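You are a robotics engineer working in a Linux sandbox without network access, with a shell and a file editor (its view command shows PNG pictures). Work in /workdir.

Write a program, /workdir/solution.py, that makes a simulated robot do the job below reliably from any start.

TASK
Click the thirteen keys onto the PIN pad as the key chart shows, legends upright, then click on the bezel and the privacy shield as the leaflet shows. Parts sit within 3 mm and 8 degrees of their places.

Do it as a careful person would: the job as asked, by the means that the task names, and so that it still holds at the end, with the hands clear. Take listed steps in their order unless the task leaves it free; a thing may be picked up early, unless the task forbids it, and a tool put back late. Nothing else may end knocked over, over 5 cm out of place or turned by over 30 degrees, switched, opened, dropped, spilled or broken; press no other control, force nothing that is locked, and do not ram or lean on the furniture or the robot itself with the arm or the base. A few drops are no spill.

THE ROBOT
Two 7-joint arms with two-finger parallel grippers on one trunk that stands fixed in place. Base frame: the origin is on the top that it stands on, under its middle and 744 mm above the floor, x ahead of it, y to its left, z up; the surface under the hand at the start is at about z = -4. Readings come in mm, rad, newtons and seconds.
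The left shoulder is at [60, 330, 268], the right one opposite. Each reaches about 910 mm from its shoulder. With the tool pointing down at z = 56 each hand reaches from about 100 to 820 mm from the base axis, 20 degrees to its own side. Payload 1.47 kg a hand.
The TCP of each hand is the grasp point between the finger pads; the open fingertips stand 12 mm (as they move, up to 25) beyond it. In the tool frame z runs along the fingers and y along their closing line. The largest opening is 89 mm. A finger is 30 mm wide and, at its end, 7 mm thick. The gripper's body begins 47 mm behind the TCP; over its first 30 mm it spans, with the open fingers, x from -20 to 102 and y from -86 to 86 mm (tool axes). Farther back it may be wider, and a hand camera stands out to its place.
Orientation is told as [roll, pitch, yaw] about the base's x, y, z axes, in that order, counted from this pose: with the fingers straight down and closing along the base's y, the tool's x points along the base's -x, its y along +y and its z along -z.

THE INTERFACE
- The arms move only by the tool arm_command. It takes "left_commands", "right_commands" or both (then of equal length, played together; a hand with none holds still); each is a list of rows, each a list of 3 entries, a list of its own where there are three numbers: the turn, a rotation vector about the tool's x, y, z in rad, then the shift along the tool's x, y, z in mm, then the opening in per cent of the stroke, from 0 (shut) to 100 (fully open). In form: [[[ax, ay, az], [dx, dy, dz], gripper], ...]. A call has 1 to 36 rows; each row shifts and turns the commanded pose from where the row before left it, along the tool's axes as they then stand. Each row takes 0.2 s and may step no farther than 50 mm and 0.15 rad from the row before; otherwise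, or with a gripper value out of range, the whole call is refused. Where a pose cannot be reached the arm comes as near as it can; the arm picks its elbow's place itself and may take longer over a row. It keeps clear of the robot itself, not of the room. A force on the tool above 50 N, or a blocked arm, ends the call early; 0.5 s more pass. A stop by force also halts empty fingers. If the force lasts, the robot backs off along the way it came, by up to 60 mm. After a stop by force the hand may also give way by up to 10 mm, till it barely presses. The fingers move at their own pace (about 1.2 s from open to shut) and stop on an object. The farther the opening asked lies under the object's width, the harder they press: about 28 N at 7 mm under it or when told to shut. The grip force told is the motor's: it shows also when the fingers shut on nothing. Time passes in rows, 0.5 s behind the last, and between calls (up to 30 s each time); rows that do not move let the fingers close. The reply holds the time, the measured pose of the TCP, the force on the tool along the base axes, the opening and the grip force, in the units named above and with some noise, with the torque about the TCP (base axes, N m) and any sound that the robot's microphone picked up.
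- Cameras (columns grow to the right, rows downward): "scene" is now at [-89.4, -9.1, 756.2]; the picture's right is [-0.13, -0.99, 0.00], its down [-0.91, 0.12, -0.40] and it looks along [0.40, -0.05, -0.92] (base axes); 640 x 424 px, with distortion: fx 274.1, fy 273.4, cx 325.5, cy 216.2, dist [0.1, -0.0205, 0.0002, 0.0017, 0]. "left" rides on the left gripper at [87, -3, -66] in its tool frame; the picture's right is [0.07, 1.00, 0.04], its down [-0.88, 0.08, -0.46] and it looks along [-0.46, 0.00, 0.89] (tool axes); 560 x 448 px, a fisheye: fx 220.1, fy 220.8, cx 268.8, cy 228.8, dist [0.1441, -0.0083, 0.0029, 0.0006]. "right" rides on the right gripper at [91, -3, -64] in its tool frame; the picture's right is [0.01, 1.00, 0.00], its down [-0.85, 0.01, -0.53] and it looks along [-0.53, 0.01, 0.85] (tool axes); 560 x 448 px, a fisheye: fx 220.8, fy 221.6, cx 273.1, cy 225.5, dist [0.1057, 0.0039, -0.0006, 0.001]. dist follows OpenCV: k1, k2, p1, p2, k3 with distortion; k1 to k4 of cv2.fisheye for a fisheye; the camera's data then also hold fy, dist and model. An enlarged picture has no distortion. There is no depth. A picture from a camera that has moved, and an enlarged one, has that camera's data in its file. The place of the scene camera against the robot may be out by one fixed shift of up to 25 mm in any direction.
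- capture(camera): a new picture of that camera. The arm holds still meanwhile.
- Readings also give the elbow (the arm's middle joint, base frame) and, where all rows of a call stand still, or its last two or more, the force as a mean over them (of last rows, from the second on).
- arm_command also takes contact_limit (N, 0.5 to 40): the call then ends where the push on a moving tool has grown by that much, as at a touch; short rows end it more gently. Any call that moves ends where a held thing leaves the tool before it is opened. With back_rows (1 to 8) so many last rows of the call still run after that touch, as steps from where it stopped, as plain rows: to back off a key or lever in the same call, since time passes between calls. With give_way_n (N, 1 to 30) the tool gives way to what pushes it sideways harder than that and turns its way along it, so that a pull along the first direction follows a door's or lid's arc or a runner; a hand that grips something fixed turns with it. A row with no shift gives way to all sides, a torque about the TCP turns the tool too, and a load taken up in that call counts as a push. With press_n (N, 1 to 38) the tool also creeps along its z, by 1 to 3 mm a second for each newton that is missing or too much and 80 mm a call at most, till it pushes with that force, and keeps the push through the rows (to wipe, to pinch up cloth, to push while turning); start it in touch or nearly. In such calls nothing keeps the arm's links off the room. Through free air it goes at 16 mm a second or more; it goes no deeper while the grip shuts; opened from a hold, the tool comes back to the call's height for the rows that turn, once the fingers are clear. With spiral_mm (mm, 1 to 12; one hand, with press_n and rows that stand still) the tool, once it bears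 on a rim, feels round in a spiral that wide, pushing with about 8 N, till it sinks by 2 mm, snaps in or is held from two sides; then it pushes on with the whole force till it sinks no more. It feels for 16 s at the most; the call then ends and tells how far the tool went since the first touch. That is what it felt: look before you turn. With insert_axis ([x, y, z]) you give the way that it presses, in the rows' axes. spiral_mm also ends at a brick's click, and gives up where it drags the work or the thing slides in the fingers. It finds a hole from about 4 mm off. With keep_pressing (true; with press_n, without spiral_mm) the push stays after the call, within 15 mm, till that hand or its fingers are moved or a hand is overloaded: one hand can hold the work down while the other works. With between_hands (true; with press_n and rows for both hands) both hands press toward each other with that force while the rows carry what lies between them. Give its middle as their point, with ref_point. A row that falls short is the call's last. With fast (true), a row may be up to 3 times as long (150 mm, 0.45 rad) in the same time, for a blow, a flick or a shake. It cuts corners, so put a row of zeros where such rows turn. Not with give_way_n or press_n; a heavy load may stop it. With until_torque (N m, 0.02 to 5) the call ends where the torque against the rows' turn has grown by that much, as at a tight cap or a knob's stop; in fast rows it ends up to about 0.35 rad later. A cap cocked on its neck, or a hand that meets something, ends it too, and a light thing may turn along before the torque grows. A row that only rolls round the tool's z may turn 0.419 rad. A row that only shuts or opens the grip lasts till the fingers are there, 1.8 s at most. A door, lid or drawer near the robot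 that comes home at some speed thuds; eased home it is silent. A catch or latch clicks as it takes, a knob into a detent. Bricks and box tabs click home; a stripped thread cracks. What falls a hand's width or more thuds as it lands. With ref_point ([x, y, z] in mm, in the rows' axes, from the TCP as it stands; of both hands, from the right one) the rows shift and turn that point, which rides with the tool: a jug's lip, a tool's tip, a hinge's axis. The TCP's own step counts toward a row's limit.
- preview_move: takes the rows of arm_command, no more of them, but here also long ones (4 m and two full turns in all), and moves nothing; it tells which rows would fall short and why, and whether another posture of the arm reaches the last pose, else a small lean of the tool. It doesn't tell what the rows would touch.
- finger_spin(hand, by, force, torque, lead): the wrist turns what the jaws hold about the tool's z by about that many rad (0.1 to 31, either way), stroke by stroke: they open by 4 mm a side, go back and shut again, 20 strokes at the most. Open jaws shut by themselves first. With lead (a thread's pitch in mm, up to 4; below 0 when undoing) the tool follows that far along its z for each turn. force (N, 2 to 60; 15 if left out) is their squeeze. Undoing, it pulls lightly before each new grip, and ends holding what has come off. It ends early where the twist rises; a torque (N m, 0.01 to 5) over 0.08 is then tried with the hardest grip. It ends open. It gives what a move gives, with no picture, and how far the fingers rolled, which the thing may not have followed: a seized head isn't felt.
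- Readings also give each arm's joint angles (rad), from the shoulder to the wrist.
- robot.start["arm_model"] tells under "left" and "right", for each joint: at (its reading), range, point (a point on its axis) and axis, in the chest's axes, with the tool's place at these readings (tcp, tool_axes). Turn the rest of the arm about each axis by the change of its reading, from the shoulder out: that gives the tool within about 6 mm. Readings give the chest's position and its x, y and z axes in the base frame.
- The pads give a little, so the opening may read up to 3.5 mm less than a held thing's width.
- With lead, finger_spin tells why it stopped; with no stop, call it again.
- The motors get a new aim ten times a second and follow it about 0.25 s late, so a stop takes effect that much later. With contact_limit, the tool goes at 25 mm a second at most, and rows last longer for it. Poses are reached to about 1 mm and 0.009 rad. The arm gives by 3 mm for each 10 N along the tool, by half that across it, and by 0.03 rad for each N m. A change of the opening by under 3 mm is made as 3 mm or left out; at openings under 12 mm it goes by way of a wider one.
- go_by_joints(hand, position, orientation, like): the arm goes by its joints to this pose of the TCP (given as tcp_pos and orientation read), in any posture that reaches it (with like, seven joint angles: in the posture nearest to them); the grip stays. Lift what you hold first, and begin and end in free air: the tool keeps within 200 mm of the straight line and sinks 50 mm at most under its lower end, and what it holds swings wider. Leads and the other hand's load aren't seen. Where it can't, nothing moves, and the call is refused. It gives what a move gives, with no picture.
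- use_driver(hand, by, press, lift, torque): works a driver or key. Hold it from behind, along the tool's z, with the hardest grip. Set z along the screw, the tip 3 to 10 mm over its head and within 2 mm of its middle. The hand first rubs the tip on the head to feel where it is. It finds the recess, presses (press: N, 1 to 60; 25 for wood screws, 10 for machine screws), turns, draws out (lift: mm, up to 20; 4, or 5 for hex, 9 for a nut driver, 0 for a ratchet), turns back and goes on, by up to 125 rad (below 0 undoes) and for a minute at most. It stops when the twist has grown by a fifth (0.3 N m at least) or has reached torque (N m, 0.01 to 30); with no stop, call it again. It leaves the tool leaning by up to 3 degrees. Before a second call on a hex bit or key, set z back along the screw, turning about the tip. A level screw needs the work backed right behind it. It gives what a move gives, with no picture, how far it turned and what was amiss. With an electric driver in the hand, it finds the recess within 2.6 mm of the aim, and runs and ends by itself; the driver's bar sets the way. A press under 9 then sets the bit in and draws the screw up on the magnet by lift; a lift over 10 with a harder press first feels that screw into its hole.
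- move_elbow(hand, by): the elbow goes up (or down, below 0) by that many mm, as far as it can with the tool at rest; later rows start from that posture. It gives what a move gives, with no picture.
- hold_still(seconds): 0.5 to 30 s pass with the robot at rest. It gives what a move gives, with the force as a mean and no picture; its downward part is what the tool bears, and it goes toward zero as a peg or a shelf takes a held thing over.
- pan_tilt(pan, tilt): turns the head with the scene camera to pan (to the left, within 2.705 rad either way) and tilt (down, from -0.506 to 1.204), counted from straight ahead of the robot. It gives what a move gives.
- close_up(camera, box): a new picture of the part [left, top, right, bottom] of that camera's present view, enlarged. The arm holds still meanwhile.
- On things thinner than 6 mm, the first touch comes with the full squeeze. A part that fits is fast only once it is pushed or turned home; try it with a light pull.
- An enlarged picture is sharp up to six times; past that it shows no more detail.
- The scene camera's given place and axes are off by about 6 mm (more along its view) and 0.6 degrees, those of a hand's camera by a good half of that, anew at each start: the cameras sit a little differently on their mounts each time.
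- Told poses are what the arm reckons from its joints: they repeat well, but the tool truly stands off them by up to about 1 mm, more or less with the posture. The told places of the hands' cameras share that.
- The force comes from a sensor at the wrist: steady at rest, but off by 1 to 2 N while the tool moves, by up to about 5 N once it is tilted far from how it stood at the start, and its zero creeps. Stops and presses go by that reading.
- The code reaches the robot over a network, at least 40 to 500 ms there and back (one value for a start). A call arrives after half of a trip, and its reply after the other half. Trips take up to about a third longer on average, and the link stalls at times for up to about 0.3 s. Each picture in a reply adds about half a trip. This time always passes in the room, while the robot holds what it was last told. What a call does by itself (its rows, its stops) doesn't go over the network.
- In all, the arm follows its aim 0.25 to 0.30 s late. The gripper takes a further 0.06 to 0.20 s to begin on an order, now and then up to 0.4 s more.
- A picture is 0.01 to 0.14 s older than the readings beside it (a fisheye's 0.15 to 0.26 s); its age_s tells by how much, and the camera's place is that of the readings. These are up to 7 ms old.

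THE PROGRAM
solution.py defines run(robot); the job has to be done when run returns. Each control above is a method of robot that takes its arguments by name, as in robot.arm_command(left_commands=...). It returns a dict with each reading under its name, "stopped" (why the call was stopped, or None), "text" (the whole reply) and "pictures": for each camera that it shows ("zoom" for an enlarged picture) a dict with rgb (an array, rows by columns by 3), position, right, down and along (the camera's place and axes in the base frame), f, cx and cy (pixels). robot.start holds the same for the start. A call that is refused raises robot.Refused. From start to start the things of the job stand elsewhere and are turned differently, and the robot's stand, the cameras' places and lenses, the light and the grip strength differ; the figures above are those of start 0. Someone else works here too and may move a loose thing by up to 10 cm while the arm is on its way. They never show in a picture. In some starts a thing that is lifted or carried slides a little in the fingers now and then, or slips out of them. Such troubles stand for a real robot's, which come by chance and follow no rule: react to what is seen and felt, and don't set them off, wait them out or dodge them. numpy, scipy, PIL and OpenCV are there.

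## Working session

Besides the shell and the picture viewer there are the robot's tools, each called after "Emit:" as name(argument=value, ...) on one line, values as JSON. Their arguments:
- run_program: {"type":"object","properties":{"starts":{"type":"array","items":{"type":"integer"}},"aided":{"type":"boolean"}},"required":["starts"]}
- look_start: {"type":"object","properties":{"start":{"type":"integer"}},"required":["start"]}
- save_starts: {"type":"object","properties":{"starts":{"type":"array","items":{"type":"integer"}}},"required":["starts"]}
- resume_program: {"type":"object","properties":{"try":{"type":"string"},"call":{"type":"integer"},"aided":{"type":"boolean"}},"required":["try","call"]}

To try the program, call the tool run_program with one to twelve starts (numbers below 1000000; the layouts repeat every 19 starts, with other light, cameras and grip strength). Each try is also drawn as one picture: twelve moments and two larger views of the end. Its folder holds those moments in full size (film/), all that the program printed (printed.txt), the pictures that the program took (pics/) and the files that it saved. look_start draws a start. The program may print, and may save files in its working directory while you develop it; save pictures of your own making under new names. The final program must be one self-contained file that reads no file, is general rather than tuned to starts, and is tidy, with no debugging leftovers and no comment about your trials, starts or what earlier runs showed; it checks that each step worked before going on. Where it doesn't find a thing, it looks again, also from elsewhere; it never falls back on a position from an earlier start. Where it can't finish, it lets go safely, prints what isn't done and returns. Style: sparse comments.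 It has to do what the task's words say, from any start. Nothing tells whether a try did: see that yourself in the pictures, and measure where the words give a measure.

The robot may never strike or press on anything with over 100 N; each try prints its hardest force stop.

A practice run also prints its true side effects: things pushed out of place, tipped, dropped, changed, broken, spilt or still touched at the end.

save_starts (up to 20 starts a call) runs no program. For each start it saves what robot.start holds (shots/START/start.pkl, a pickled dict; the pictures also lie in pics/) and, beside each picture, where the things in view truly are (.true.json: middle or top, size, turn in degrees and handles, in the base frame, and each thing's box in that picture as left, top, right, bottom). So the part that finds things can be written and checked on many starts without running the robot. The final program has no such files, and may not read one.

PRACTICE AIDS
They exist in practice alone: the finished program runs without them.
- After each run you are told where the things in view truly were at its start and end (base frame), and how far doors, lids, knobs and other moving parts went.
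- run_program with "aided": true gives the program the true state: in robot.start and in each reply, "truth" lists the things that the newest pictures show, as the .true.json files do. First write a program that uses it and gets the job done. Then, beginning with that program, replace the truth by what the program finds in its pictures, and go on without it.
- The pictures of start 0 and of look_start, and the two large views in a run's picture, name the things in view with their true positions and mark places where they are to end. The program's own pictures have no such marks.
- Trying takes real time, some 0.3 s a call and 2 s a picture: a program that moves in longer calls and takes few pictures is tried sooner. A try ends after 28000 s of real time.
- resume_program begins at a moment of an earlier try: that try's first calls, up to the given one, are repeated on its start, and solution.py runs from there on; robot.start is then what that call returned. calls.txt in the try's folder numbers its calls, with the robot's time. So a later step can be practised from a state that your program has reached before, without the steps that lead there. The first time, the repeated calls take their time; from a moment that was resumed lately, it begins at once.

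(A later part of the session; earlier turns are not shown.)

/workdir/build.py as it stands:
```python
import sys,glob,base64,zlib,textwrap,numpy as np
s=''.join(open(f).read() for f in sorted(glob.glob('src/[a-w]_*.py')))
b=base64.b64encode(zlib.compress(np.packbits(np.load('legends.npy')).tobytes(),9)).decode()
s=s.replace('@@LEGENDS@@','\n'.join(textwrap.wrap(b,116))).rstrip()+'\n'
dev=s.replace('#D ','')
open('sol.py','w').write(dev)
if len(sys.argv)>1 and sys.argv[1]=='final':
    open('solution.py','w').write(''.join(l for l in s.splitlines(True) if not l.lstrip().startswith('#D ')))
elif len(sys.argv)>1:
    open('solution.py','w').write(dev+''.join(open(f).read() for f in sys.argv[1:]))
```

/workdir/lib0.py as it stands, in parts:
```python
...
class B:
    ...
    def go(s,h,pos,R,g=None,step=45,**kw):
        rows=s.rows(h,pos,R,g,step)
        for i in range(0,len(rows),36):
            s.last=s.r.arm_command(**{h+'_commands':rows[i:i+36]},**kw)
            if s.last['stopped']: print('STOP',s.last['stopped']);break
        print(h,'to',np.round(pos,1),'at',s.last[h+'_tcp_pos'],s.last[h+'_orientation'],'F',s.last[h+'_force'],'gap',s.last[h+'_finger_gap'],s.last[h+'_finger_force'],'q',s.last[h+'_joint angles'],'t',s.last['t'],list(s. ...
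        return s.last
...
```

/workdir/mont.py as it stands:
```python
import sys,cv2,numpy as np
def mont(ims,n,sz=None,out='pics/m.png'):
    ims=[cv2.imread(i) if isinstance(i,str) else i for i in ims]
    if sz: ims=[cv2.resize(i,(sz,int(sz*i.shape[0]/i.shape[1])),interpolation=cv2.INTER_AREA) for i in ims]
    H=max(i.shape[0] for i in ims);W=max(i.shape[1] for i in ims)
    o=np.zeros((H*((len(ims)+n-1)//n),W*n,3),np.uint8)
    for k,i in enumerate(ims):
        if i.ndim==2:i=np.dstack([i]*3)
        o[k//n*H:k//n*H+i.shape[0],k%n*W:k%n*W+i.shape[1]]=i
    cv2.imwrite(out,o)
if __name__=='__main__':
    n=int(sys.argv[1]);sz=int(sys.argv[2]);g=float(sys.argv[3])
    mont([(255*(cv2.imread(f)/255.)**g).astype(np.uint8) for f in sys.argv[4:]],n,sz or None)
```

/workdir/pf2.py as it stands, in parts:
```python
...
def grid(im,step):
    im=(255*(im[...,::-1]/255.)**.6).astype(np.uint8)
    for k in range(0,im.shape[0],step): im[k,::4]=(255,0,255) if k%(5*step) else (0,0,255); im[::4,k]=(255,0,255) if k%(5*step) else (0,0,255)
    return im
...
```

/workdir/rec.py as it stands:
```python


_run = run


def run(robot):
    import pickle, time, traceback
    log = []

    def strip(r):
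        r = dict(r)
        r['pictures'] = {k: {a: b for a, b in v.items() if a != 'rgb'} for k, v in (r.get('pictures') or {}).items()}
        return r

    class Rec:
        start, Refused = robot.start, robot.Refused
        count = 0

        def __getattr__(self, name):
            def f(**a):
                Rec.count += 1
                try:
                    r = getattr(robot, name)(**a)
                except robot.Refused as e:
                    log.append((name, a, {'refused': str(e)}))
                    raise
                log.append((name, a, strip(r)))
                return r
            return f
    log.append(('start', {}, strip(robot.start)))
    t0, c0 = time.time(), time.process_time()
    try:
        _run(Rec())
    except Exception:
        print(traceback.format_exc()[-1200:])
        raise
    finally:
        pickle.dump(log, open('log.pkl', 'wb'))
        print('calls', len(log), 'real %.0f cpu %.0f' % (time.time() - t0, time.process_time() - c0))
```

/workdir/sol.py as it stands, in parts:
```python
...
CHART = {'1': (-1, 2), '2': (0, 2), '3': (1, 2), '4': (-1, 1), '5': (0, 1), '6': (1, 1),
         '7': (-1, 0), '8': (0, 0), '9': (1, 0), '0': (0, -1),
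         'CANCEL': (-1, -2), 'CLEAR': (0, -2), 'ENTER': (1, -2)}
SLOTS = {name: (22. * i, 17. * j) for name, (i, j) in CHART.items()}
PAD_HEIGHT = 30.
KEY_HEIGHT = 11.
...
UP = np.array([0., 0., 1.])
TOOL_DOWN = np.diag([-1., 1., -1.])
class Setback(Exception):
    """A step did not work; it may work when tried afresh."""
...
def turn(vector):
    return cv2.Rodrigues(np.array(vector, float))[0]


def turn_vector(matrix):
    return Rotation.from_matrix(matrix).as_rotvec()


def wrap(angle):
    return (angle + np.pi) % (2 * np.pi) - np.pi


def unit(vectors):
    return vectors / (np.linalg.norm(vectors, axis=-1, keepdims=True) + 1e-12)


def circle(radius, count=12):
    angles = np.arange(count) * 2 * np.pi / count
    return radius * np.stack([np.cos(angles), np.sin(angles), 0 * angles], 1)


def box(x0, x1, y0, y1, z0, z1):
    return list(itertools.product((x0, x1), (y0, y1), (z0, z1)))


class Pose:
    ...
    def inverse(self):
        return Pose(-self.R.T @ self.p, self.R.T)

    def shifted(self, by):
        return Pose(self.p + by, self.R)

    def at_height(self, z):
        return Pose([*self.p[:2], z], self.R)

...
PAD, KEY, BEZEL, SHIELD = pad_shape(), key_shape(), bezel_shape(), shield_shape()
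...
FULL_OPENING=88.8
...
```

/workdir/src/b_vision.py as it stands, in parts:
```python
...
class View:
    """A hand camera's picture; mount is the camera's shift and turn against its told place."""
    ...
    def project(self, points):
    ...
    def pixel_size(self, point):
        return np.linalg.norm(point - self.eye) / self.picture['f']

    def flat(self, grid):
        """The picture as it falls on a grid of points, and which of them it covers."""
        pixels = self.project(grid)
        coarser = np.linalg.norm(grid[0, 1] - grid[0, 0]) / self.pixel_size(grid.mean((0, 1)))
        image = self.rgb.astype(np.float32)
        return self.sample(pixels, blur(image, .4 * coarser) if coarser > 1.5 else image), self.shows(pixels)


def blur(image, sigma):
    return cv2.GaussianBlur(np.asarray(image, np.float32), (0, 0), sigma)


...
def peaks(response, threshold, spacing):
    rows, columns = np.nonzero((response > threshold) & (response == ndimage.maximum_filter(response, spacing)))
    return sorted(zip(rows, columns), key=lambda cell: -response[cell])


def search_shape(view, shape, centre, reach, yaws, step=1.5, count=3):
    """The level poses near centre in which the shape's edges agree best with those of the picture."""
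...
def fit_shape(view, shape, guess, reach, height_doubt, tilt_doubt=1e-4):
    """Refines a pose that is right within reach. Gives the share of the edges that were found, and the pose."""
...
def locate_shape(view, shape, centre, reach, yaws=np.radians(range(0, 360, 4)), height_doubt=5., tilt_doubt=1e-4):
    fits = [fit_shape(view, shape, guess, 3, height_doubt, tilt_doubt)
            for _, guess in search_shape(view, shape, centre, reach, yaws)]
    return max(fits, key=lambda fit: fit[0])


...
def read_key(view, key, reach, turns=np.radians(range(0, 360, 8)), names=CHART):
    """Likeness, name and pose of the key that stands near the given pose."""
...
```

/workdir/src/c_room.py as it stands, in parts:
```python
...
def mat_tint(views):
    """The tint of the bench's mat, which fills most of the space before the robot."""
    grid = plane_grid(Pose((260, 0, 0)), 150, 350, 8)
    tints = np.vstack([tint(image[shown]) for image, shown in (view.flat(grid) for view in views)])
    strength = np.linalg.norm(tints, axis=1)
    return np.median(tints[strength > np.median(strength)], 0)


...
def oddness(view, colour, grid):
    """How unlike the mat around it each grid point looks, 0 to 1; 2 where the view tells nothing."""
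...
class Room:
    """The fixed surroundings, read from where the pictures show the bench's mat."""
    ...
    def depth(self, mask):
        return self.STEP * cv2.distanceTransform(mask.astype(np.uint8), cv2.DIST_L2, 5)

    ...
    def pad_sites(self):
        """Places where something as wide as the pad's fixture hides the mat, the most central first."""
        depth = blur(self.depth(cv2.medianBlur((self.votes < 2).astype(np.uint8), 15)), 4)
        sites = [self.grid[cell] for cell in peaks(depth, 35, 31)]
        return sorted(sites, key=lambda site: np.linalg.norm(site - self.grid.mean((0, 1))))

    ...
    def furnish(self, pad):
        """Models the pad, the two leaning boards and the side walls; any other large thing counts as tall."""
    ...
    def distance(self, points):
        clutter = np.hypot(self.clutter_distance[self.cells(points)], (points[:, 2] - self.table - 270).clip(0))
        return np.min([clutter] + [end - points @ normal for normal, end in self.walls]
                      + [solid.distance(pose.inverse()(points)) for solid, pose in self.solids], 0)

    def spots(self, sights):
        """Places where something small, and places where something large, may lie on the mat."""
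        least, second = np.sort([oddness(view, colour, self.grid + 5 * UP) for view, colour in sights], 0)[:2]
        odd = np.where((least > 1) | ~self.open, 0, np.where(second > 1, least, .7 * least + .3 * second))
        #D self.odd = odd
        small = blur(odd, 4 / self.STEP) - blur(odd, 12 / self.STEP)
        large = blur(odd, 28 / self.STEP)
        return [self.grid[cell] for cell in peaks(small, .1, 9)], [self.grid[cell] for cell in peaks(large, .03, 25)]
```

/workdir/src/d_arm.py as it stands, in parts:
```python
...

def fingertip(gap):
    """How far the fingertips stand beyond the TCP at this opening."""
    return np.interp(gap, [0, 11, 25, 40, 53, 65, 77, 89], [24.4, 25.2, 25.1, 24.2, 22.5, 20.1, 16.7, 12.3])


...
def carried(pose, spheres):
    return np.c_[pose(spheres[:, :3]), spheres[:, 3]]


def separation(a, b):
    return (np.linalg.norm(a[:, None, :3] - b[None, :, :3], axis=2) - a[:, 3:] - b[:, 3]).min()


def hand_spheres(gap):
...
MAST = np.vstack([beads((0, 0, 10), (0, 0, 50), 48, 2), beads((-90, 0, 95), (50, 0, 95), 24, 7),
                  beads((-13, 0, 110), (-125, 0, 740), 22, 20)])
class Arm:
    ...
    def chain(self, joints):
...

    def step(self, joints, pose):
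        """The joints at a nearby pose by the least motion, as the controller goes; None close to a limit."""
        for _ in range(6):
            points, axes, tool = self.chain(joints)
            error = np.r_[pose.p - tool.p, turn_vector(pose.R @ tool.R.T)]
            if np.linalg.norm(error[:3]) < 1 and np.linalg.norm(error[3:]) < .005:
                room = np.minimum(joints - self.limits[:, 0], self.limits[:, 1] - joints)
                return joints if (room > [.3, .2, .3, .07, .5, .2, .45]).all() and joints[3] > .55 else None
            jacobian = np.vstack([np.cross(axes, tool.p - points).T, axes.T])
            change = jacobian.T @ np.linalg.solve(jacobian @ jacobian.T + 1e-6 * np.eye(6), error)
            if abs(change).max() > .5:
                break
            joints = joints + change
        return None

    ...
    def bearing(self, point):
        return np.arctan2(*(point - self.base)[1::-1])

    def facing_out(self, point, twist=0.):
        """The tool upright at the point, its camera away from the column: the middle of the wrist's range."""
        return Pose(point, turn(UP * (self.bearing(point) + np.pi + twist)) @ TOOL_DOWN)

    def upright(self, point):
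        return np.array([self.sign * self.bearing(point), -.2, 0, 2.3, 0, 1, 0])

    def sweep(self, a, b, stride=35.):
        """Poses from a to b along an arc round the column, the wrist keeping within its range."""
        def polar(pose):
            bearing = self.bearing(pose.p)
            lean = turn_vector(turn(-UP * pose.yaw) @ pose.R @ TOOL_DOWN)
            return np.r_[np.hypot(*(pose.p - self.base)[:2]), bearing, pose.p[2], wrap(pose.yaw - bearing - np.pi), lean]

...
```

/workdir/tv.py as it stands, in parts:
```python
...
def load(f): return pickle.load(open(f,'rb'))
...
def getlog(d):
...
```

View /workdir/pics/m.png

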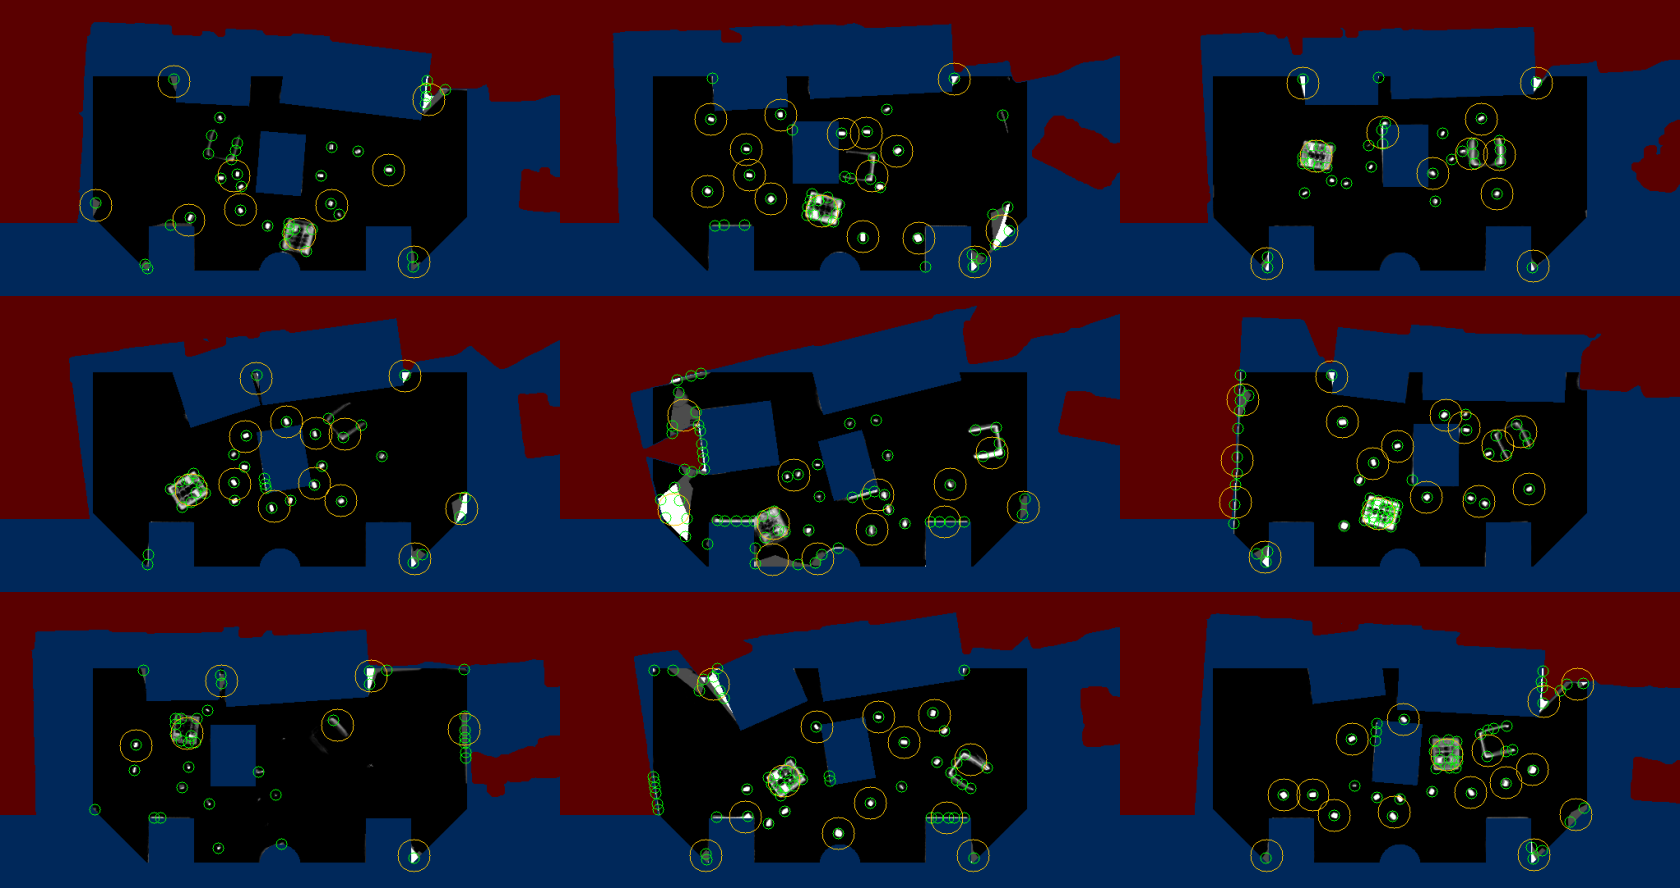

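```bash
cd /workdir && python3 - <<'E'
s=open('src/c_room.py').read()
a=s.index('    def spots(')
s=s[:a]+'''    def spots(self, sights):
        """Places where something may lie on the mat, the likeliest first."""
        ranked = np.sort([oddness(view, colour, self.grid + 5 * UP) for view, colour in sights], 0)
        least, second = ranked[0], ranked[:2][-1]
        odd = np.where((least > 1) | ~self.open, 0, np.where(second > 1, least, .7 * least + .3 * second))
        #D self.odd = odd
        return [self.grid[cell] for cell in peaks(blur(odd, 4 / self.STEP) - blur(odd, 12 / self.STEP), .07, 9)]


'''
open('src/c_room.py','w').write(s)
s=open('src/d_arm.py').read()
s=s.replace('''    def upright(self, point):
        return np.array([self.sign * self.bearing(point), -.2, 0, 2.3, 0, 1, 0])
''','''    def twist(self, pose):
        return wrap(pose.yaw - self.bearing(pose.p) - np.pi)

    def posture(self, pose):
        """The joints at this pose with the elbow on top, or None."""
        joints = np.array([self.sign * self.bearing(pose.p), -.2, 0, 2.3, 0, 1, -self.sign * self.twist(pose)])
        for between in self.sweep(self.chain(joints)[2], pose, 45):
            joints = self.step(joints, between)
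            if joints is None:
                break
        return joints
''').replace("wrap(pose.yaw - bearing - np.pi), lean]","self.twist(pose), lean]").replace("""            bearing = self.bearing(pose.p)
            lean""","            lean").replace("[:2]), bearing, pose.p[2]","[:2]), self.bearing(pose.p), pose.p[2]")
s=s.replace('''def fingertip(gap):''','''FULL_OPENING = 88.8
NO_LOAD = np.zeros((0, 4))
SAFE_HEIGHT = 340.


def fingertip(gap):''')
open('src/d_arm.py','w').write(s)
s=open('src/b_vision.py').read()
s=s.replace("self.pixel_size(grid.mean((0, 1)))","self.pixel_size(np.r_[self.eye[:2], grid[0, 0, 2]])")
open('src/b_vision.py','w').write(s)
E
cat > src/e_hand.py <<'E'
class Hand(Arm):
    """Moves one arm clear of everything known and takes its camera's pictures."""

    def __init__(self, job, side):
        super().__init__(job.state, side)
        self.job, self.other = job, None
        self.opening = FULL_OPENING
        self.load = NO_LOAD
        self.lens = job.state['pictures'][side]
        self.mount = np.zeros(6)
        told = View(self.lens, self.mount)
        self.camera = self.pose.inverse() @ Pose(told.eye, told.axes)
        self.mat = None
        self.parks = []
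        self.pad_by_yaw = {}

    def read(self, name):
        return np.array(self.job.state[f'{self.side}_{name}'], float)

    @property
    def pose(self):
        return Pose(self.read('tcp_pos'), Rotation.from_euler('xyz', self.read('orientation')).as_matrix() @ TOOL_DOWN)

    @property
    def joints(self):
        return self.read('joint angles')

    def bulk(self, joints):
        return np.vstack([self.links(joints), carried(self.chain(joints)[2], hand_spheres(FULL_OPENING))])

    def clearance(self, joints, spheres, other, ignore=None):
        """The least distance to the room, the loose parts and the robot; spheres ride with the tool."""
        tool = self.chain(joints)[2]
        hand, links = carried(tool, spheres), self.links(joints)
        moving = np.vstack([hand, links[5:]])
        return min((self.job.room.distance(moving[:, :3]) - moving[:, 3]).min(), self.job.distance_to_parts(hand, ignore),
                   separation(moving, np.vstack([MAST, other])) - 8, separation(hand, links[:11]) - 8)

    def room_at(self, poses, opening, other=NO_LOAD, ignore=None):
        postures = [self.posture(pose) for pose in poses]
        if any(joints is None for joints in postures):
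            return -np.inf
        return min(self.clearance(joints, hand_spheres(opening), other, ignore) for joints in postures)

    def detours(self, target):
        here = self.pose
        yield [target]
        lowest = max(here.p[2], target.p[2])
        for z in [lowest] + [z for z in (190, 270, 370) if z > lowest + 30]:
            a, b = here.at_height(z), target.at_height(z)
            yield [a, b, target]
            for x, y in ((300, 0), (300, -self.sign * 150), (220, 0)):
                middle = np.array([x, y, z])
                yield [a, self.facing_out(middle, self.twist(a)), self.facing_out(middle, self.twist(b)), b, target]

    def routes(self, target):
        """Ways to the target that keep clear, the roomy ones first."""
        spheres = np.vstack([hand_spheres(self.opening), self.load])
        other = self.other.bulk(self.other.joints)
        at_start = self.clearance(self.joints, spheres, other)
        tight = []
        for corners in self.detours(target):
            poses = [pose for a, b in zip([self.pose] + corners, corners) for pose in self.sweep(a, b)]
            joints, rooms = self.joints, []
            for pose in poses:
                joints = self.step(joints, pose, slack=.6)
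                rooms.append(-np.inf if joints is None else self.clearance(joints, spheres, other))
                if rooms[-1] < min(0, at_start) - 3:
                    break
            else:
                if min(rooms) > min(20, at_start, rooms[-1]) - 3:
                    yield poses
                else:
                    tight.append((min(rooms), poses))
        yield from (poses for _, poses in sorted(tight, key=lambda route: -route[0]))

    def rows(self, poses):
        steps = [a.inverse() @ b for a, b in zip([self.pose] + poses, poses)]
        return [[turn_vector(s.R).tolist(), s.p.tolist(), min(100., 100 * self.opening / FULL_OPENING)] for s in steps]

    def permits(self, poses):
        """Whether the robot itself finds these poses in reach."""
        thinned = poses[::-(len(poses) // 36 + 1)][::-1]
        reply = self.job.robot.preview_move(**{f'{self.side}_commands': self.rows(thinned)})
        #D if 'fall short' in reply['text']: print('  preview:', reply['text'][:200])
        return 'fall short' not in reply['text']

    def play(self, poses, **options):
        """Goes through the poses; tells whether it got to the end."""
        rows = self.rows(poses)
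        for first in range(0, len(rows), 36):
            if self.job.call('arm_command', **{f'{self.side}_commands': rows[first:first + 36]}, **options)['stopped']:
                return False
        return True

    def try_go(self, target, then=()):
        """Travels to the target if there is a way there, and on through the poses in then."""
        for poses in itertools.islice(self.routes(target), 3):
            if self.permits(poses + list(then)):
                if not self.play(poses) or np.linalg.norm(self.pose.p - target.p) > 8:
                    raise Setback(f'the {self.side} arm was stopped on its way')
                return True
        return False

    def go(self, target):
        if not self.try_go(target):
            raise Setback(f'the {self.side} arm finds no way to {target.p.round()}')

    def shift(self, target, stride=20., **options):
        return self.play(self.sweep(self.pose, target, stride), **options)

    def feel(self, target, stride=4., force=5):
        """Moves until it touches something; tells whether it got to the target instead."""
        return self.shift(target, stride, contact_limit=force)

    def settle(self, target, within=.45):
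        for _ in range(4):
            if abs(self.pose.p - target.p).max() < within and self.pose.angle(target) < .008:
                return
            self.feel(target)

    def grip(self, opening):
        self.opening = opening
        self.play([self.pose])
        return float(self.read('finger_gap'))

    def straighten(self):
        """Rises over all that stands on the bench and takes the posture with the elbow on top."""
        if self.pose.p[2] < SAFE_HEIGHT - 5:
            self.shift(self.pose.at_height(SAFE_HEIGHT))
        pose = self.facing_out(self.pose.p)
        self.job.call('go_by_joints', hand=self.side, position=pose.p.tolist(), orientation=[0, 0, float(pose.yaw)],
                      like=self.posture(pose).tolist())

    def choose_parks(self):
        """Poses to wait in, with the arm's bulk there: one to its own side, one turned toward the middle."""
        self.parks = []
        for bearings, height in ((np.arange(-.2, 1, .1), 500), ([1., .8], 600)):
            poses = [self.facing_out(self.base + [reach * np.cos(a), self.sign * reach * np.sin(a), height])
                     for a in bearings for reach in (340, 420)]
            pose = max(poses, key=lambda pose: min(self.room_at([pose], FULL_OPENING), 25))
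            if self.room_at([pose], FULL_OPENING) > 5 or not self.parks:
                self.parks.append((pose, self.bulk(self.posture(pose))))

    def park(self, which=0):
        pose = self.parks[which][0]
        if np.linalg.norm(self.pose.p - pose.p) > 10:
            self.go(pose)

    def take_over(self, other_park=0):
        """Gets the other arm out of this one's way."""
        if other_park and self.pose.p[2] > SAFE_HEIGHT:
            self.park()
        self.other.park(other_park)

    def pad_for(self, yaw):
        """The pad as this hand's camera places it when the tool is turned like that."""
        return self.pad_by_yaw[min(self.pad_by_yaw, key=lambda known: abs(wrap(known - yaw)))]

    def capture(self):
        return self.job.call('capture', camera=self.side)['pictures'][self.side]

    def zoom(self, centre, radius):
        camera = self.pose @ self.camera
        view = View({**self.lens, 'position': camera.p, **dict(zip(('right', 'down', 'along'), camera.R.T))}, self.mount)
        pixels = view.project(centre + circle(radius))
        size = np.array(view.rgb.shape[1::-1])
        half = int(np.clip(np.ptp(pixels, axis=0).max() / 2, 45, size.min() / 2 - 2))
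        middle = np.clip((pixels.min(0) + pixels.max(0)) / 2, half, size - half).astype(int)
        reply = self.job.call('close_up', camera=self.side, box=np.r_[middle - half, middle + half].tolist())
        return View(reply['pictures']['zoom'], self.mount)


E
python3 - <<'E'
s=open('/workdir/src/d_arm.py').read()
s=s.replace("def step(self, joints, pose):","def step(self, joints, pose, slack=1.):").replace("""                return joints if (room > [.3, .2, .3, .07, .5, .2, .45]).all() and joints[3] > .55 else None""","""                safe = (room > slack * np.array([.4, .3, .4, .1, .8, .3, .6])).all() and joints[3] > .4 + .35 * slack
                return joints if safe else None""")
open('/workdir/src/d_arm.py','w').write(s)
E
cat > src/f_parts.py <<'E'
# ---------------------------------------------------------------- parts

class Grip:
    """The tool's pose in a part's frame, with the fingertips at the point bite."""

    def __init__(self, bite, yaw, width, pitch=0., slide=0.):
        R = turn(UP * yaw) @ turn((0, pitch, 0)) @ TOOL_DOWN
        fingers = np.array([slide - 6 * np.sign(pitch), 0, fingertip(width)])
        self.pose = Pose(bite + 3 * abs(pitch) * UP - R @ fingers, R)
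        self.width, self.opening = width, min(width + 12, FULL_OPENING)
        self.upright = pitch == 0
        self.cost = 20 * abs(pitch) + abs(slide) / 2


class Part:
    """seat is its place in the pad's frame. It is clear of the pad at the height clear above that, about to
    engage at entry and engaged under engaged; it is pressed at the point crown with the fingers press_gap apart."""

    def __init__(self, name, shape, seat, bites, clear, entry, engaged, crown, press_gap):
        self.name, self.shape, self.seat = name, shape, Pose(seat)
        self.clear, self.entry, self.engaged = clear, entry, engaged
        self.crown, self.press_gap = np.array(crown, float), press_gap
        self.grips = [Grip(np.array(bite, float), yaw + half_turn, width, pitch, slide)
                      for pitch, slide in [(0, 0), (0, 6), (0, -6)] + [(s * a, 0) for a in (.2, .35, .5) for s in (1, -1)]
                      for bite, yaw, width in bites for half_turn in (0, np.pi)]
        self.pose = None
        self.fitted = False

    def __str__(self):
        return f'key {self.name}' if self.shape is KEY else self.name

    def measure(self, view, guess, reach, height_doubt, tilt_doubt=1e-4):
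        """Its pose if the view shows it near the guess, else None."""
        if self.shape is KEY:
            score, name, pose = read_key(view, guess, reach, np.radians([-8, 0, 8]))
            if name != self.name or score < .6:
                return None
            return fit_shape(view, KEY, pose, .5, height_doubt, tilt_doubt)[1] if height_doubt else pose
        yaws = guess.yaw + np.radians(range(-8, 9, 2))
        share, pose = locate_shape(view, self.shape, guess.p, reach, yaws, height_doubt or .5, tilt_doubt)
        return pose if share > .4 else None


def all_parts():
    keys = [Part(name, KEY, (*SLOTS[name], 1.3), [((0, 0, 7), 0, 12), ((0, 0, 7), np.pi / 2, 17)],
                 clear=15, entry=7.5, engaged=4.6, crown=(0, 0, KEY_HEIGHT), press_gap=0) for name in CHART]
    bezel = Part('bezel', BEZEL, (0, 0, 0), [((0, 4, 8), np.pi / 2, 76)],
                 clear=22, entry=16, engaged=7, crown=(0, 3, 16), press_gap=65)
    shield = Part('shield', SHIELD, (0, 6.67, 6), [((0, 10, 22), np.pi / 2, 82.6)],
                  clear=22, entry=15, engaged=7, crown=(0, 6, 36), press_gap=72)
    return keys + [bezel, shield]


def backed(pose, by):
    return pose @ Pose((0, 0, -by))


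def hover(pose, table):
    """Back along the fingers from a gripping pose, to where they and their load pass over everything loose."""
    return backed(pose, max(45, table + 115 - pose.p[2]))


E
cat > src/g_job.py <<'E'
# ---------------------------------------------------------------- the job

class Job:
    def __init__(self, robot):
        self.robot, self.state = robot, dict(robot.start)
        self.hands = right, left = Hand(self, 'right'), Hand(self, 'left')
        right.other, left.other = left, right
        self.parts = all_parts()
        self.room = self.pad = None
        self.clicks = 0

    def call(self, control, **arguments):
        reply = getattr(self.robot, control)(**arguments)
        self.state.update(reply)
        self.clicks += sum(sound in str(reply.get('heard')) for sound in ('snap', 'click'))
        #D if reply.get('heard'): print('  heard', reply['heard'])
        #D if reply['stopped'] and 'as was asked' not in reply['stopped']: print('  STOPPED', reply['stopped'])
        return reply

    def loose_parts(self):
        return [part for part in self.parts if part.pose and not part.fitted]

    def distance_to_parts(self, spheres, ignore=None):
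        low = spheres[spheres[:, 2] - spheres[:, 3] < self.room.table + 90]
        return min([np.inf] + [(part.shape.distance(part.pose.inverse()(low[:, :3])) - low[:, 3]).min()
                               for part in self.loose_parts() if part is not ignore and len(low)])

    # ------------------------------------------------------------ getting to know the bench

    def prepare(self):
        pictures = {}
        for hand in self.hands:
            hand.straighten()
            pictures[hand] = [hand.lens] + self.look_round(hand)
            hand.mat = mat_tint([View(picture, hand.mount) for picture in pictures[hand]])

        def sights():
            return [(View(picture, hand.mount), hand.mat) for hand in self.hands for picture in pictures[hand]]

        self.room = Room(sights(), 0.)
        self.pad = self.find_pad([view for view, _ in sights()])
        for hand in self.hands:
            self.map_room(sights())
            self.calibrate(hand)
        self.map_room(sights())
        self.take_stock(self.room.spots(sights()), self.parts)

    def map_room(self, sights):
        self.room = Room(sights, self.pad.p[2] - PAD_HEIGHT)
        self.room.furnish(self.pad)
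        for hand in self.hands:
            hand.choose_parks()

    @staticmethod
    def look_round(hand):
        pictures, point = [], hand.pose.p
        for twist in (1.7, -1.7, 0):
            hand.shift(hand.facing_out(point, twist))
            pictures.append(hand.capture())
        return pictures

    def find_pad(self, views):
        fits = []
        for site in self.room.pad_sites():
            fits += [search_shape(view, PAD, site + PAD_HEIGHT * UP, 55, np.radians(range(0, 360, 5)))[0] for view in views]
            score, pose = max(fits, key=lambda fit: fit[0])
            if score > .58:
                return pose
        raise Setback('the PIN pad is not to be seen')

    def calibrate(self, hand):
        """Finds the camera's true mount and the pad's pose from pictures all round it, and its height by a touch."""
        hand.take_over()
        outward = hand.facing_out(self.pad.p).yaw
        quarters = sorted(self.pad.yaw + np.arange(4) * np.pi / 2, key=lambda yaw: wrap(yaw - outward))
        shots = []
        for yaw, back, height in [(outward, 30, 210), (outward - 1, 75, 110)] + [(yaw, 0, 85) for yaw in quarters]:
            target = Pose(self.pad.p + height * UP, turn(UP * yaw) @ TOOL_DOWN) @ Pose((-back, 0, 0))
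            if hand.room_at([target], hand.opening) > 10 and hand.try_go(target):
                view = hand.zoom(self.pad.p, 68)
                share, pose = locate_shape(view, PAD, self.pad.p, 25, height_doubt=8, tilt_doubt=.02)
                share, pose = max((share, pose), locate_shape(view, PAD, pose.p, 6, tilt_doubt=.02), key=lambda fit: fit[0])
                #D print('  pad view', round(share, 2), pose.p.round(1), np.degrees(pose.yaw).round(1))
                if share > .7:
                    shots.append((view, pose, None if back else yaw))
        if len(shots) < 3:
            raise Setback(f'the {hand.side} camera gets too few views of the pad')
        corners = np.array(box(-30, 30, -40, 40, 0, 0)[::2], float)
        seen = np.array([view.project(pose(corners)) for view, pose, _ in shots])

        def residuals(x):
            expected = [View(view.picture, x[:6]).project(Pose.flat(x[6:9], x[9])(corners)) for view, _, _ in shots]
            return np.r_[(expected - seen).ravel(), x[:3] / 5, x[3:6] / .015]

        x = least_squares(residuals, np.r_[np.zeros(6), shots[-1][1].p, shots[-1][1].yaw], x_scale='jac').x
        pad = Pose.flat(x[6:9], x[9])
        error = self.touch_pad(hand, pad) - pad.p[2]
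        hand.mount = x[:6] + np.r_[hand.camera.R.T @ (0, 0, -error), 0, 0, 0]
        self.pad = pad.shifted(error * UP)
        hand.pad_by_yaw = {yaw: fit_shape(View(view.picture, hand.mount), PAD, self.pad, 1.5, .1, .003)[1]
                           for view, _, yaw in shots if yaw is not None}
        #D print(hand.side, 'mount', hand.mount.round(3), 'rms', residuals(x).std().round(2), 'touch', round(error, 1), 'pad', self.pad.p.round(1), [(p.p - self.pad.p).round(1).tolist() for p in hand.pad_by_yaw.values()])

    def touch_pad(self, hand, pad):
        """The height of the circuit board, felt in the blank place beside the zero."""
        poses = [pad @ Pose((24, -17, fingertip(0)), turn(UP * yaw) @ TOOL_DOWN) for yaw in (0, np.pi)]
        pose = max(poses, key=lambda pose: hand.room_at([backed(pose, 25)], 0) - abs(hand.twist(pose)))
        hand.opening = 0
        hand.go(backed(pose, 60))
        if hand.feel(backed(pose, 14)) and hand.feel(backed(pose, -14), 1.2, 3):
            raise Setback('the pad is not where it was seen')
        hand.shift(backed(hand.pose, 3))
        hand.feel(backed(hand.pose, -8), .4, 3)
        height = hand.pose.p[2] - fingertip(0)
        hand.shift(backed(pose, 60))
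        return height

    # ------------------------------------------------------------ finding parts

    def explained(self, spot):
        return any(part.shape.distance(part.pose.inverse()([spot + 5 * UP]))[0] < (6 if part.shape is KEY else 14)
                   for part in self.loose_parts())

    def look_down(self, site, height):
        """Brings a camera over the site; gives its hand, or None."""
        options = []
        for hand in self.hands:
            for z, inward, twist in itertools.product((height, height + 110), (0, 90, -90, -160), (0, 1.5, -1.5)):
                pose = hand.facing_out(site - inward * unit(site * [1, 1, 0] - hand.base), twist).at_height(z)
                off_centre = np.linalg.norm((pose((40, 0, 0)) - site)[:2])
                options.append((off_centre + z / 2 + 60 * (hand.pose.p[2] > 450), hand, pose))
        for _, hand, pose in sorted(options, key=lambda option: option[0]):
            if hand.room_at([pose], FULL_OPENING, hand.other.parks[0][1]) > 15:
                hand.take_over()
                hand.opening = FULL_OPENING
                if hand.try_go(pose):
                    return hand
        return None

    def examine(self, hand, site, radius):
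        """Notes the parts round a site from where the hand is; gives those that it saw."""
        view = hand.zoom(site + 5 * UP, radius)
        found, strange = {}, []
        for spot in self.room.spots([(view, hand.mat)])[:24]:
            score, name, pose = read_key(view, Pose(spot), 9)
            part = self.parts[list(CHART).index(name)]
            if score > max(.78, found.get(part, 0)) and not part.fitted:
                found[part], part.pose = score, pose
            else:
                strange.append(spot)
        for part in self.parts[-2:]:
            strange = [spot for spot in strange if not self.explained(spot)]
            if len(strange) > 1 and not part.fitted:
                yaws = np.radians(range(0, 360, 5))
                score, pose = search_shape(view, part.shape, np.mean(strange, 0), 90, yaws)[0]
                #D print('  search', part, round(score, 2), pose.p.round())
                if score > (.38 if part.pose is None else .5):
                    share, pose = locate_shape(hand.zoom(pose.p + 10 * UP, 95), part.shape, pose.p, 45, height_doubt=.5)
                    #D print('  locate', part, round(share, 2), pose.p.round())
                    if share > .66:
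                        found[part], part.pose = share, pose
        #D print('  examine', hand.side, site.round(), {p.name: round(float(s), 2) for p, s in found.items()}, len(strange))
        return found

    def take_stock(self, spots, wanted):
        """Looks closely at one spot after another until the wanted parts are found."""
        visited = []
        for spot in spots:
            if all(part.pose for part in wanted):
                return
            if self.explained(spot) or any(np.linalg.norm(spot - site) < 60 for site in visited):
                continue
            near = [other for other in spots[:20] if np.linalg.norm(other - spot) < 115 and not self.explained(other)]
            site = (np.min(near + [spot], 0) + np.max(near + [spot], 0)) / 2
            visited.append(site)
            hand = self.look_down(site, 220)
            if hand:
                self.examine(hand, site, 95)

    def search(self, part):
        """Looks over the whole bench again for a part that is not where it was."""
        for y in (0, -250, 250):
            hand = None if part.pose else self.look_down(np.array([300, y, self.room.table]), 300)
            if hand:
                self.take_stock(self.room.spots([(View(hand.capture(), hand.mount), hand.mat)])[:30], [part])
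        tiles = self.room.grid[::44, ::44][self.room.open[::44, ::44]]
        self.take_stock(list(tiles), [part])
        if not part.pose:
            raise Setback(f'the {part} is nowhere to be seen')

    # ------------------------------------------------------------ choosing grips

    def room_to_grip(self, hand, part, pose, grip, park=0):
        tool = pose @ grip.pose
        return hand.room_at([tool, hover(tool, self.room.table)], grip.opening, hand.other.parks[park][1], part)

    def fitting_grips(self, part):
        """The hands and grips with which the part can be put on the pad."""
        over = (self.pad @ part.seat).shifted(8 * UP)
        return [(hand, grip) for hand in self.hands for grip in part.grips
                if grip.upright and self.room_to_grip(hand, part, over, grip) > 2]

    def ranked(self, part, pose, choices, park=0):
        rooms = [(self.room_to_grip(hand, part, pose, grip, park), hand, grip) for hand, grip in choices
                 if park < len(hand.other.parks)]
        rooms.sort(key=lambda r: r[2].cost - min(r[0], 10) + 2 * (r[1].pose.p[2] > 450) + (r[1].sign < 0)
                   + abs(r[1].twist(pose @ r[2].pose)) / 3)
        return [(hand, grip) for room, hand, grip in rooms if room > 1]

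    def free_places(self, part):
        """Bare places on the mat, those near the part and the middle of the bench first."""
        places = self.room.grid[::10, ::10][self.room.depth(self.room.open)[::10, ::10] > part.shape.radius + 18]
        places = [p for p in places if self.distance_to_parts(np.array([[*p, part.shape.radius]]), part) > 22]
        return sorted(places, key=lambda p: np.linalg.norm(p - part.pose.p) + 2 * np.linalg.norm(p - (280, 0, 0)))

    def plans(self, part):
        """Ways to handle the part as (hand, grip, the other arm's park, rest). With a rest it is only
        moved to that pose, from which a later plan can take it to the pad."""
        fitting = self.fitting_grips(part)
        for park in (0, 1):
            for hand, grip in self.ranked(part, part.pose, fitting, park):
                yield hand, grip, park, None
        for park in (0, 1):
            for hand, grip in self.ranked(part, part.pose, itertools.product(self.hands, part.grips), park):
                rests = (Pose.flat(place, part.pose.yaw + angle) for place in self.free_places(part)[:40:4]
                         for angle in (0, .7, -.7, 1.4, -1.4, 2.2, -2.2))
                for rest in rests:
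                    if self.room_to_grip(hand, part, rest, grip, park) > 8 and self.ranked(part, rest, fitting):
                        yield hand, grip, park, rest
                        break

    # ------------------------------------------------------------ handling parts

    def approach(self, part):
        for hand, grip, park, rest in itertools.islice(self.plans(part), 30):
            #D print(part, 'plan', hand.side, 'w', grip.width, 'cost', grip.cost, 'park', park, part.pose.p.round(), rest and rest.p.round(), 't', self.state['t'])
            hand.take_over(park)
            hand.opening = grip.opening
            tool = part.pose @ grip.pose
            if hand.try_go(hover(tool, self.room.table), then=[tool]):
                return hand, grip, rest
        raise Setback(f'the {part} is out of reach')

    def pick(self, hand, part, grip):
        """Takes the part from under the hovering hand; gives its pose in the tool's frame."""
        expected = part.pose
        if part.shape is KEY:
            part.pose = None
            self.examine(hand, expected.p, 55)
        else:
            part.pose = part.measure(hand.zoom(expected.p + 10 * UP, 80), expected, 15, .5)
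        if not part.pose or part.pose.distance(expected) > 10 or part.pose.angle(expected) > .2:
            raise Setback(f'the {part} has been moved')
        tool = part.pose @ grip.pose
        if hand.room_at([tool], grip.opening, ignore=part) < 0:
            raise Setback(f'something is in the way of the {part}')
        hand.shift(hover(tool, self.room.table))
        if part.shape is KEY:
            hand.feel(backed(tool, 24))
            part.pose = part.measure(hand.zoom(part.pose.p + 8 * UP, 18), part.pose, 4, .15)
            if not part.pose:
                raise Setback(f'the {part} has been moved')
            tool = part.pose @ grip.pose
        if not hand.feel(backed(tool, 24)) or not hand.feel(tool, 2.5):
            raise Setback(f'the fingers met something over the {part}')
        hand.settle(tool, .6)
        before = hand.pose
        gap = hand.grip(0)
        if abs(gap - grip.width) > 2.5:
            hand.grip(grip.opening)
            raise Setback(f'the fingers missed the {part}')
        held = hand.pose.inverse() @ part.pose
        #D print('  picked', part.pose.p.round(1), 'gap', gap, 'off', (held.p - grip.pose.inverse().p).round(1))
        held = Pose(held.p * (1, 0, 1), grip.pose.R.T)
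        corners = np.vstack([solid.corners for solid in part.shape.solids])
        part.pose, hand.load = None, np.c_[held(corners), np.ones(len(corners))]
        hand.shift(hand.pose.shifted(12 * UP), 6)
        hand.shift(hover(tool, self.room.table))
        return held

    def check_hold(self, hand, part, grip, held):
        """The part's pose in the tool's frame as the camera now shows it."""
        if abs(hand.read('finger_gap') - grip.width) > 2.5:
            raise Setback(f'the {part} slipped out of the fingers')
        guess = hand.pose @ held
        view = hand.zoom(guess(part.crown / 2), part.shape.radius + 10)
        pose = part.measure(view, guess, 6, 0)
        if not pose:
            raise Setback(f'the {part} sits askew in the fingers')
        now = hand.pose.inverse() @ pose
        #D print('  hold change', (now.p - held.p).round(1), np.degrees(turn_vector(now.R @ held.R.T)).round(1))
        return Pose(now.p, held.R) if part.shape is KEY else now

    def release(self, hand, opening):
        hand.grip(opening)
        hand.load = NO_LOAD

    def set_down(self, hand, part, grip, held, rest):
        tool = rest @ held.inverse()
        hand.go(hover(tool, self.room.table))
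        if hand.feel(tool.shifted(5 * UP)):
            hand.feel(tool.shifted(-3 * UP), .7, 3)
        self.release(hand, grip.opening)
        part.pose = rest
        hand.shift(hover(tool, self.room.table))

    def insert(self, hand, part, grip, held):
        """Lowers the part into its seat and lets go; gives the seat."""
        seat = hand.pad_for((self.pad @ grip.pose).yaw) @ part.seat
        seat = Pose.flat(seat.p, seat.yaw)
        hand.go(hover(seat @ held.inverse(), self.room.table))
        hand.feel((seat @ held.inverse()).shifted((part.clear + 4) * UP))
        tool = seat @ self.check_hold(hand, part, grip, held).inverse()
        for x, y in ((0, 0), (1.2, 0), (-1.2, 0), (0, 1), (0, -1), (2.4, 0), (-2.4, 0)):
            aim = tool @ Pose((x, y, 0))
            hand.feel(aim.shifted(part.clear * UP))
            hand.feel(aim.shifted(part.entry * UP), 2)
            hand.settle(aim.shifted(part.entry * UP))
            hand.feel(aim.shifted(-2 * UP), .6, 5)
            #D print('  insert', (x, y), (aim.R.T @ (hand.pose.p - aim.p)).round(1), hand.read('force'))
            if hand.pose.p[2] - aim.p[2] < part.engaged:
                self.release(hand, grip.opening)
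                return seat
            hand.shift(hand.pose.at_height(aim.p[2] + part.clear), 3)
        raise Setback(f'the {part} does not go into its seat')

    def press(self, hand, part, seat, clicks):
        """Pushes the part home from above, until it clicks."""
        tool = Pose(seat(part.crown) + fingertip(part.press_gap) * UP, turn(UP * hand.pose.yaw) @ TOOL_DOWN)
        if part.shape is KEY:
            # The fingers are wider than a key: keep them off the neighbours that are already in.
            tool = tool @ Pose((tool.R[:, 0] @ seat.R @ (3, -5, 0), 0, 0))
        hand.shift(hand.pose.at_height(tool.p[2] + 14), 6)
        hand.grip(part.press_gap)
        hand.feel(tool.shifted(8 * UP))
        hand.feel(tool.shifted(-3 * UP), .7, 3)
        proud = hand.pose.p[2] - tool.p[2]
        #D print('  proud', round(proud, 1))
        if not -2 < proud < part.engaged:
            raise Setback(f'the {part} is not in its seat')
        for force in (15, 25, 37):
            hand.play([hand.pose] * 5, press_n=force)
            #D print('  press', force, round(hand.pose.p[2] - tool.p[2], 1), hand.read('force'))
            if self.clicks > clicks:
                break
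        proud = hand.pose.p[2] - tool.p[2]
        hand.shift(hover(tool, self.room.table))
        if self.clicks == clicks and proud > .5:
            raise Setback(f'the {part} does not click')

    def handle(self, part):
        if not part.pose:
            self.search(part)
        hand, grip, rest = self.approach(part)
        origin = part.pose
        try:
            held = self.pick(hand, part, grip)
            if rest:
                self.set_down(hand, part, grip, held, rest)
            else:
                clicks = self.clicks
                self.press(hand, part, self.insert(hand, part, grip, held), clicks)
                part.fitted = True
        except Setback:
            hand.shift(hover(hand.pose, self.room.table))
            if len(hand.load) and hand.read('finger_gap') > 2:
                self.set_down(hand, part, grip, held, origin)
            hand.load = NO_LOAD
            raise

    def install(self, part):
        trouble = f'the {part} could not be brought to the pad'
        for _ in range(4):
            try:
                self.handle(part)
            except Setback as setback:
                trouble = setback
                #D print('SETBACK', setback)
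            if part.fitted:
                return
        raise Setback(trouble)

    def withdraw(self):
        for hand in self.hands:
            if hand.pose.p[2] < 200:
                hand.opening = FULL_OPENING
                hand.try_go(hand.pose.at_height(220))


def run(robot):
    job = Job(robot)
    try:
        job.prepare()
        for part in job.parts:
            job.install(part)
    except Setback as setback:
        print(f'Stopped: {setback}. Not fitted:', ', '.join(str(part) for part in job.parts if not part.fitted))
    job.withdraw()
E
python3 build.py rec.py; cat > t5.py <<'E'
from tv import *
import sys
N=dict(zip('one two three four five six seven eight nine zero cancel clear enter key privacy'.split(),range(15)))
def mkjob(i):
    L=getlog(f'runs/006_start{i}')
    class R: start=L[0][2]
    j=Job(R);sights=[]
    for _,_,r in L: j.state.update(r)
    for h in('left','right'):
        V=[View(r['pictures'][h],np.zeros(6)) for _,_,r in L if h in r['pictures']];c=mat_tint(V);sights+=[(v,c) for v in V]
    j.room=Room(sights,-5.);j.pad=j.find_pad([v for v,_ in sights]);j.map_room(sights)
    T={t['name']:t for c in('scene','left','right') for t in json.load(open(f'shots/{i}/pics/000_{c}.true.json'))['things']}
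    for n,t in T.items():
        if n.endswith((' key','bezel','shield')): j.parts[N[n.split()[-2]]].pose=Pose.flat([*t['centre'][:2],-5],np.radians(t['yaw']))
    return j
if __name__=='__main__':
  for i in range(9):
    j=mkjob(i);t=time.time();o=[]
    for p in j.parts:
        if p.pose:
            pl=next(j.plans(p),None)
            o.append(f'{p.name}:'+(f'NONE{p.pose.p[:2]}' if not pl else pl[0].side[0]+(f'c{pl[1].cost:.0f}' if pl[1].cost else '')+('P' if pl[2] else '')+(f'{p.pose.p[:2]}->{pl[3].p[:2]}' if pl[3] else '')));p.fitted=True
    print(i,[(p.p.round().tolist(),round(h.room_at([p],88))) for h in j.hands[1:] for p,_ in h.parks],' '.join(o),round(time.time()-t))
E
python3 t5.py | grep -v ^board
```

```text
0 [([393.0, 398.0, 500.0], 58), ([244.0, 44.0, 600.0], 192)] 1:r 2:r 3:r 4:r 5:rP 6:r 7:r 8:l 9:r 0:r CANCEL:r CLEAR:r ENTER:l bezel:rc3 shield:r 4
1 [([393.0, 398.0, 500.0], 108), ([244.0, 44.0, 600.0], 166)] 1:l 2:lc10[ 106. -238.]->[230. -50.] 3:r 4:l 5:r 6:r 7:r 8:r 9:r 0:lc4[248. 402.]->[230. 125.] CANCEL:rc3 CLEAR:r ENTER:r bezel:r shield:r 6
2 [([393.0, 398.0, 500.0], 57), ([244.0, 44.0, 600.0], 187)] 1:NONE[456.  46.] 2:r 3:rc3 4:r 5:r 6:r 7:r 8:r 9:r 0:r CANCEL:rc3 CLEAR:lc3 ENTER:r bezel:r shield:r 6
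3 [([393.0, 398.0, 500.0], 81), ([244.0, 44.0, 600.0], 177)] 1:r 2:r 3:r 4:r 5:r 6:r 7:r 8:l 9:r 0:r CANCEL:NONE[ 254. -103.] CLEAR:rc4[448. -18.]->[255.  75.] ENTER:r bezel:rP shield:r 6
4 [([393.0, 397.0, 500.0], 43), ([244.0, 44.0, 600.0], 125)] 1:rc3 2:l 3:r 4:l 5:r 6:r 7:r 8:r 9:rc3 CANCEL:l CLEAR:r ENTER:r bezel:rc10P[119. 211.]->[180. 100.] shield:r 4
5 [([400.0, 330.0, 500.0], 42), ([244.0, 44.0, 600.0], 126)] 1:rP 2:lP 3:r 4:r 5:l 6:r 7:rc7[ 244. -392.]->[280.   0.] 8:r 9:r 0:r CANCEL:r CLEAR:r ENTER:r bezel:l shield:r 5
6 [([393.0, 397.0, 500.0], 76), ([243.0, 44.0, 600.0], 133)] 1:rP 2:l 3:r 4:r 5:rP 6:l 7:r 8:r 9:r 0:r CANCEL:rc3 CLEAR:rc3 ENTER:r bezel:l shield:r 4
7 [([393.0, 398.0, 500.0], 64), ([244.0, 44.0, 600.0], 152)] 1:rc10[93.  5.]->[205.   0.] 2:r 3:rc7P[141. 284.]->[230.  75.] 4:r 5:r 6:r 7:rP 8:rP 9:NONE[420.  72.] 0:rP CANCEL:r CLEAR:r ENTER:l bezel:r shield:rc4[ 284. -394.]->[180. -75.] 8
8 [([393.0, 398.0, 500.0], 63), ([244.0, 44.0, 600.0], 181)] 1:rP 2:l 3:r 4:rc3P 5:r 6:r 7:rc3 8:rP 9:NONE[442. -13.] 0:r CANCEL:r CLEAR:l ENTER:r bezel:r shield:r 6
```

```bash
cd /workdir && cat > t6.py <<'E'
from tv import *
cal=np.load('cal0r.npy')[:6];d='runs/003_start0/';pad=Pose.flat((315.4,-3.1,25.9),np.radians(-94.45))
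B=[(-65,65,-73,107,-30,-22),(-45,45,-53,93,-22,0),(-45,45,54,93,0,12)]+[(s*45,s*60,y-9,y+9,-22,-8) for s in(-1,1) for y in(-27,62)]
ims=[]
for i in(0,2,4,6):
    v=View(load(d+f'padw{i}.pkl'),cal);sc=1.6;im=cv2.resize((255*(v.rgb[...,::-1]/255.)**.8).astype(np.uint8),None,fx=sc,fy=sc,interpolation=cv2.INTER_CUBIC)
    for b in B:
        C=np.array(box(*b))
        for a,c in itertools.combinations(C,2):
            if (a!=c).sum()==1: cv2.polylines(im,[(v.project(pad(np.linspace(a,c,9)))*sc).round().astype(np.int32)],False,(255,0,255),1)
    ims.append(im)
mont(ims,2,800)
E
python3 t6.py
```

```text
(no output)
```

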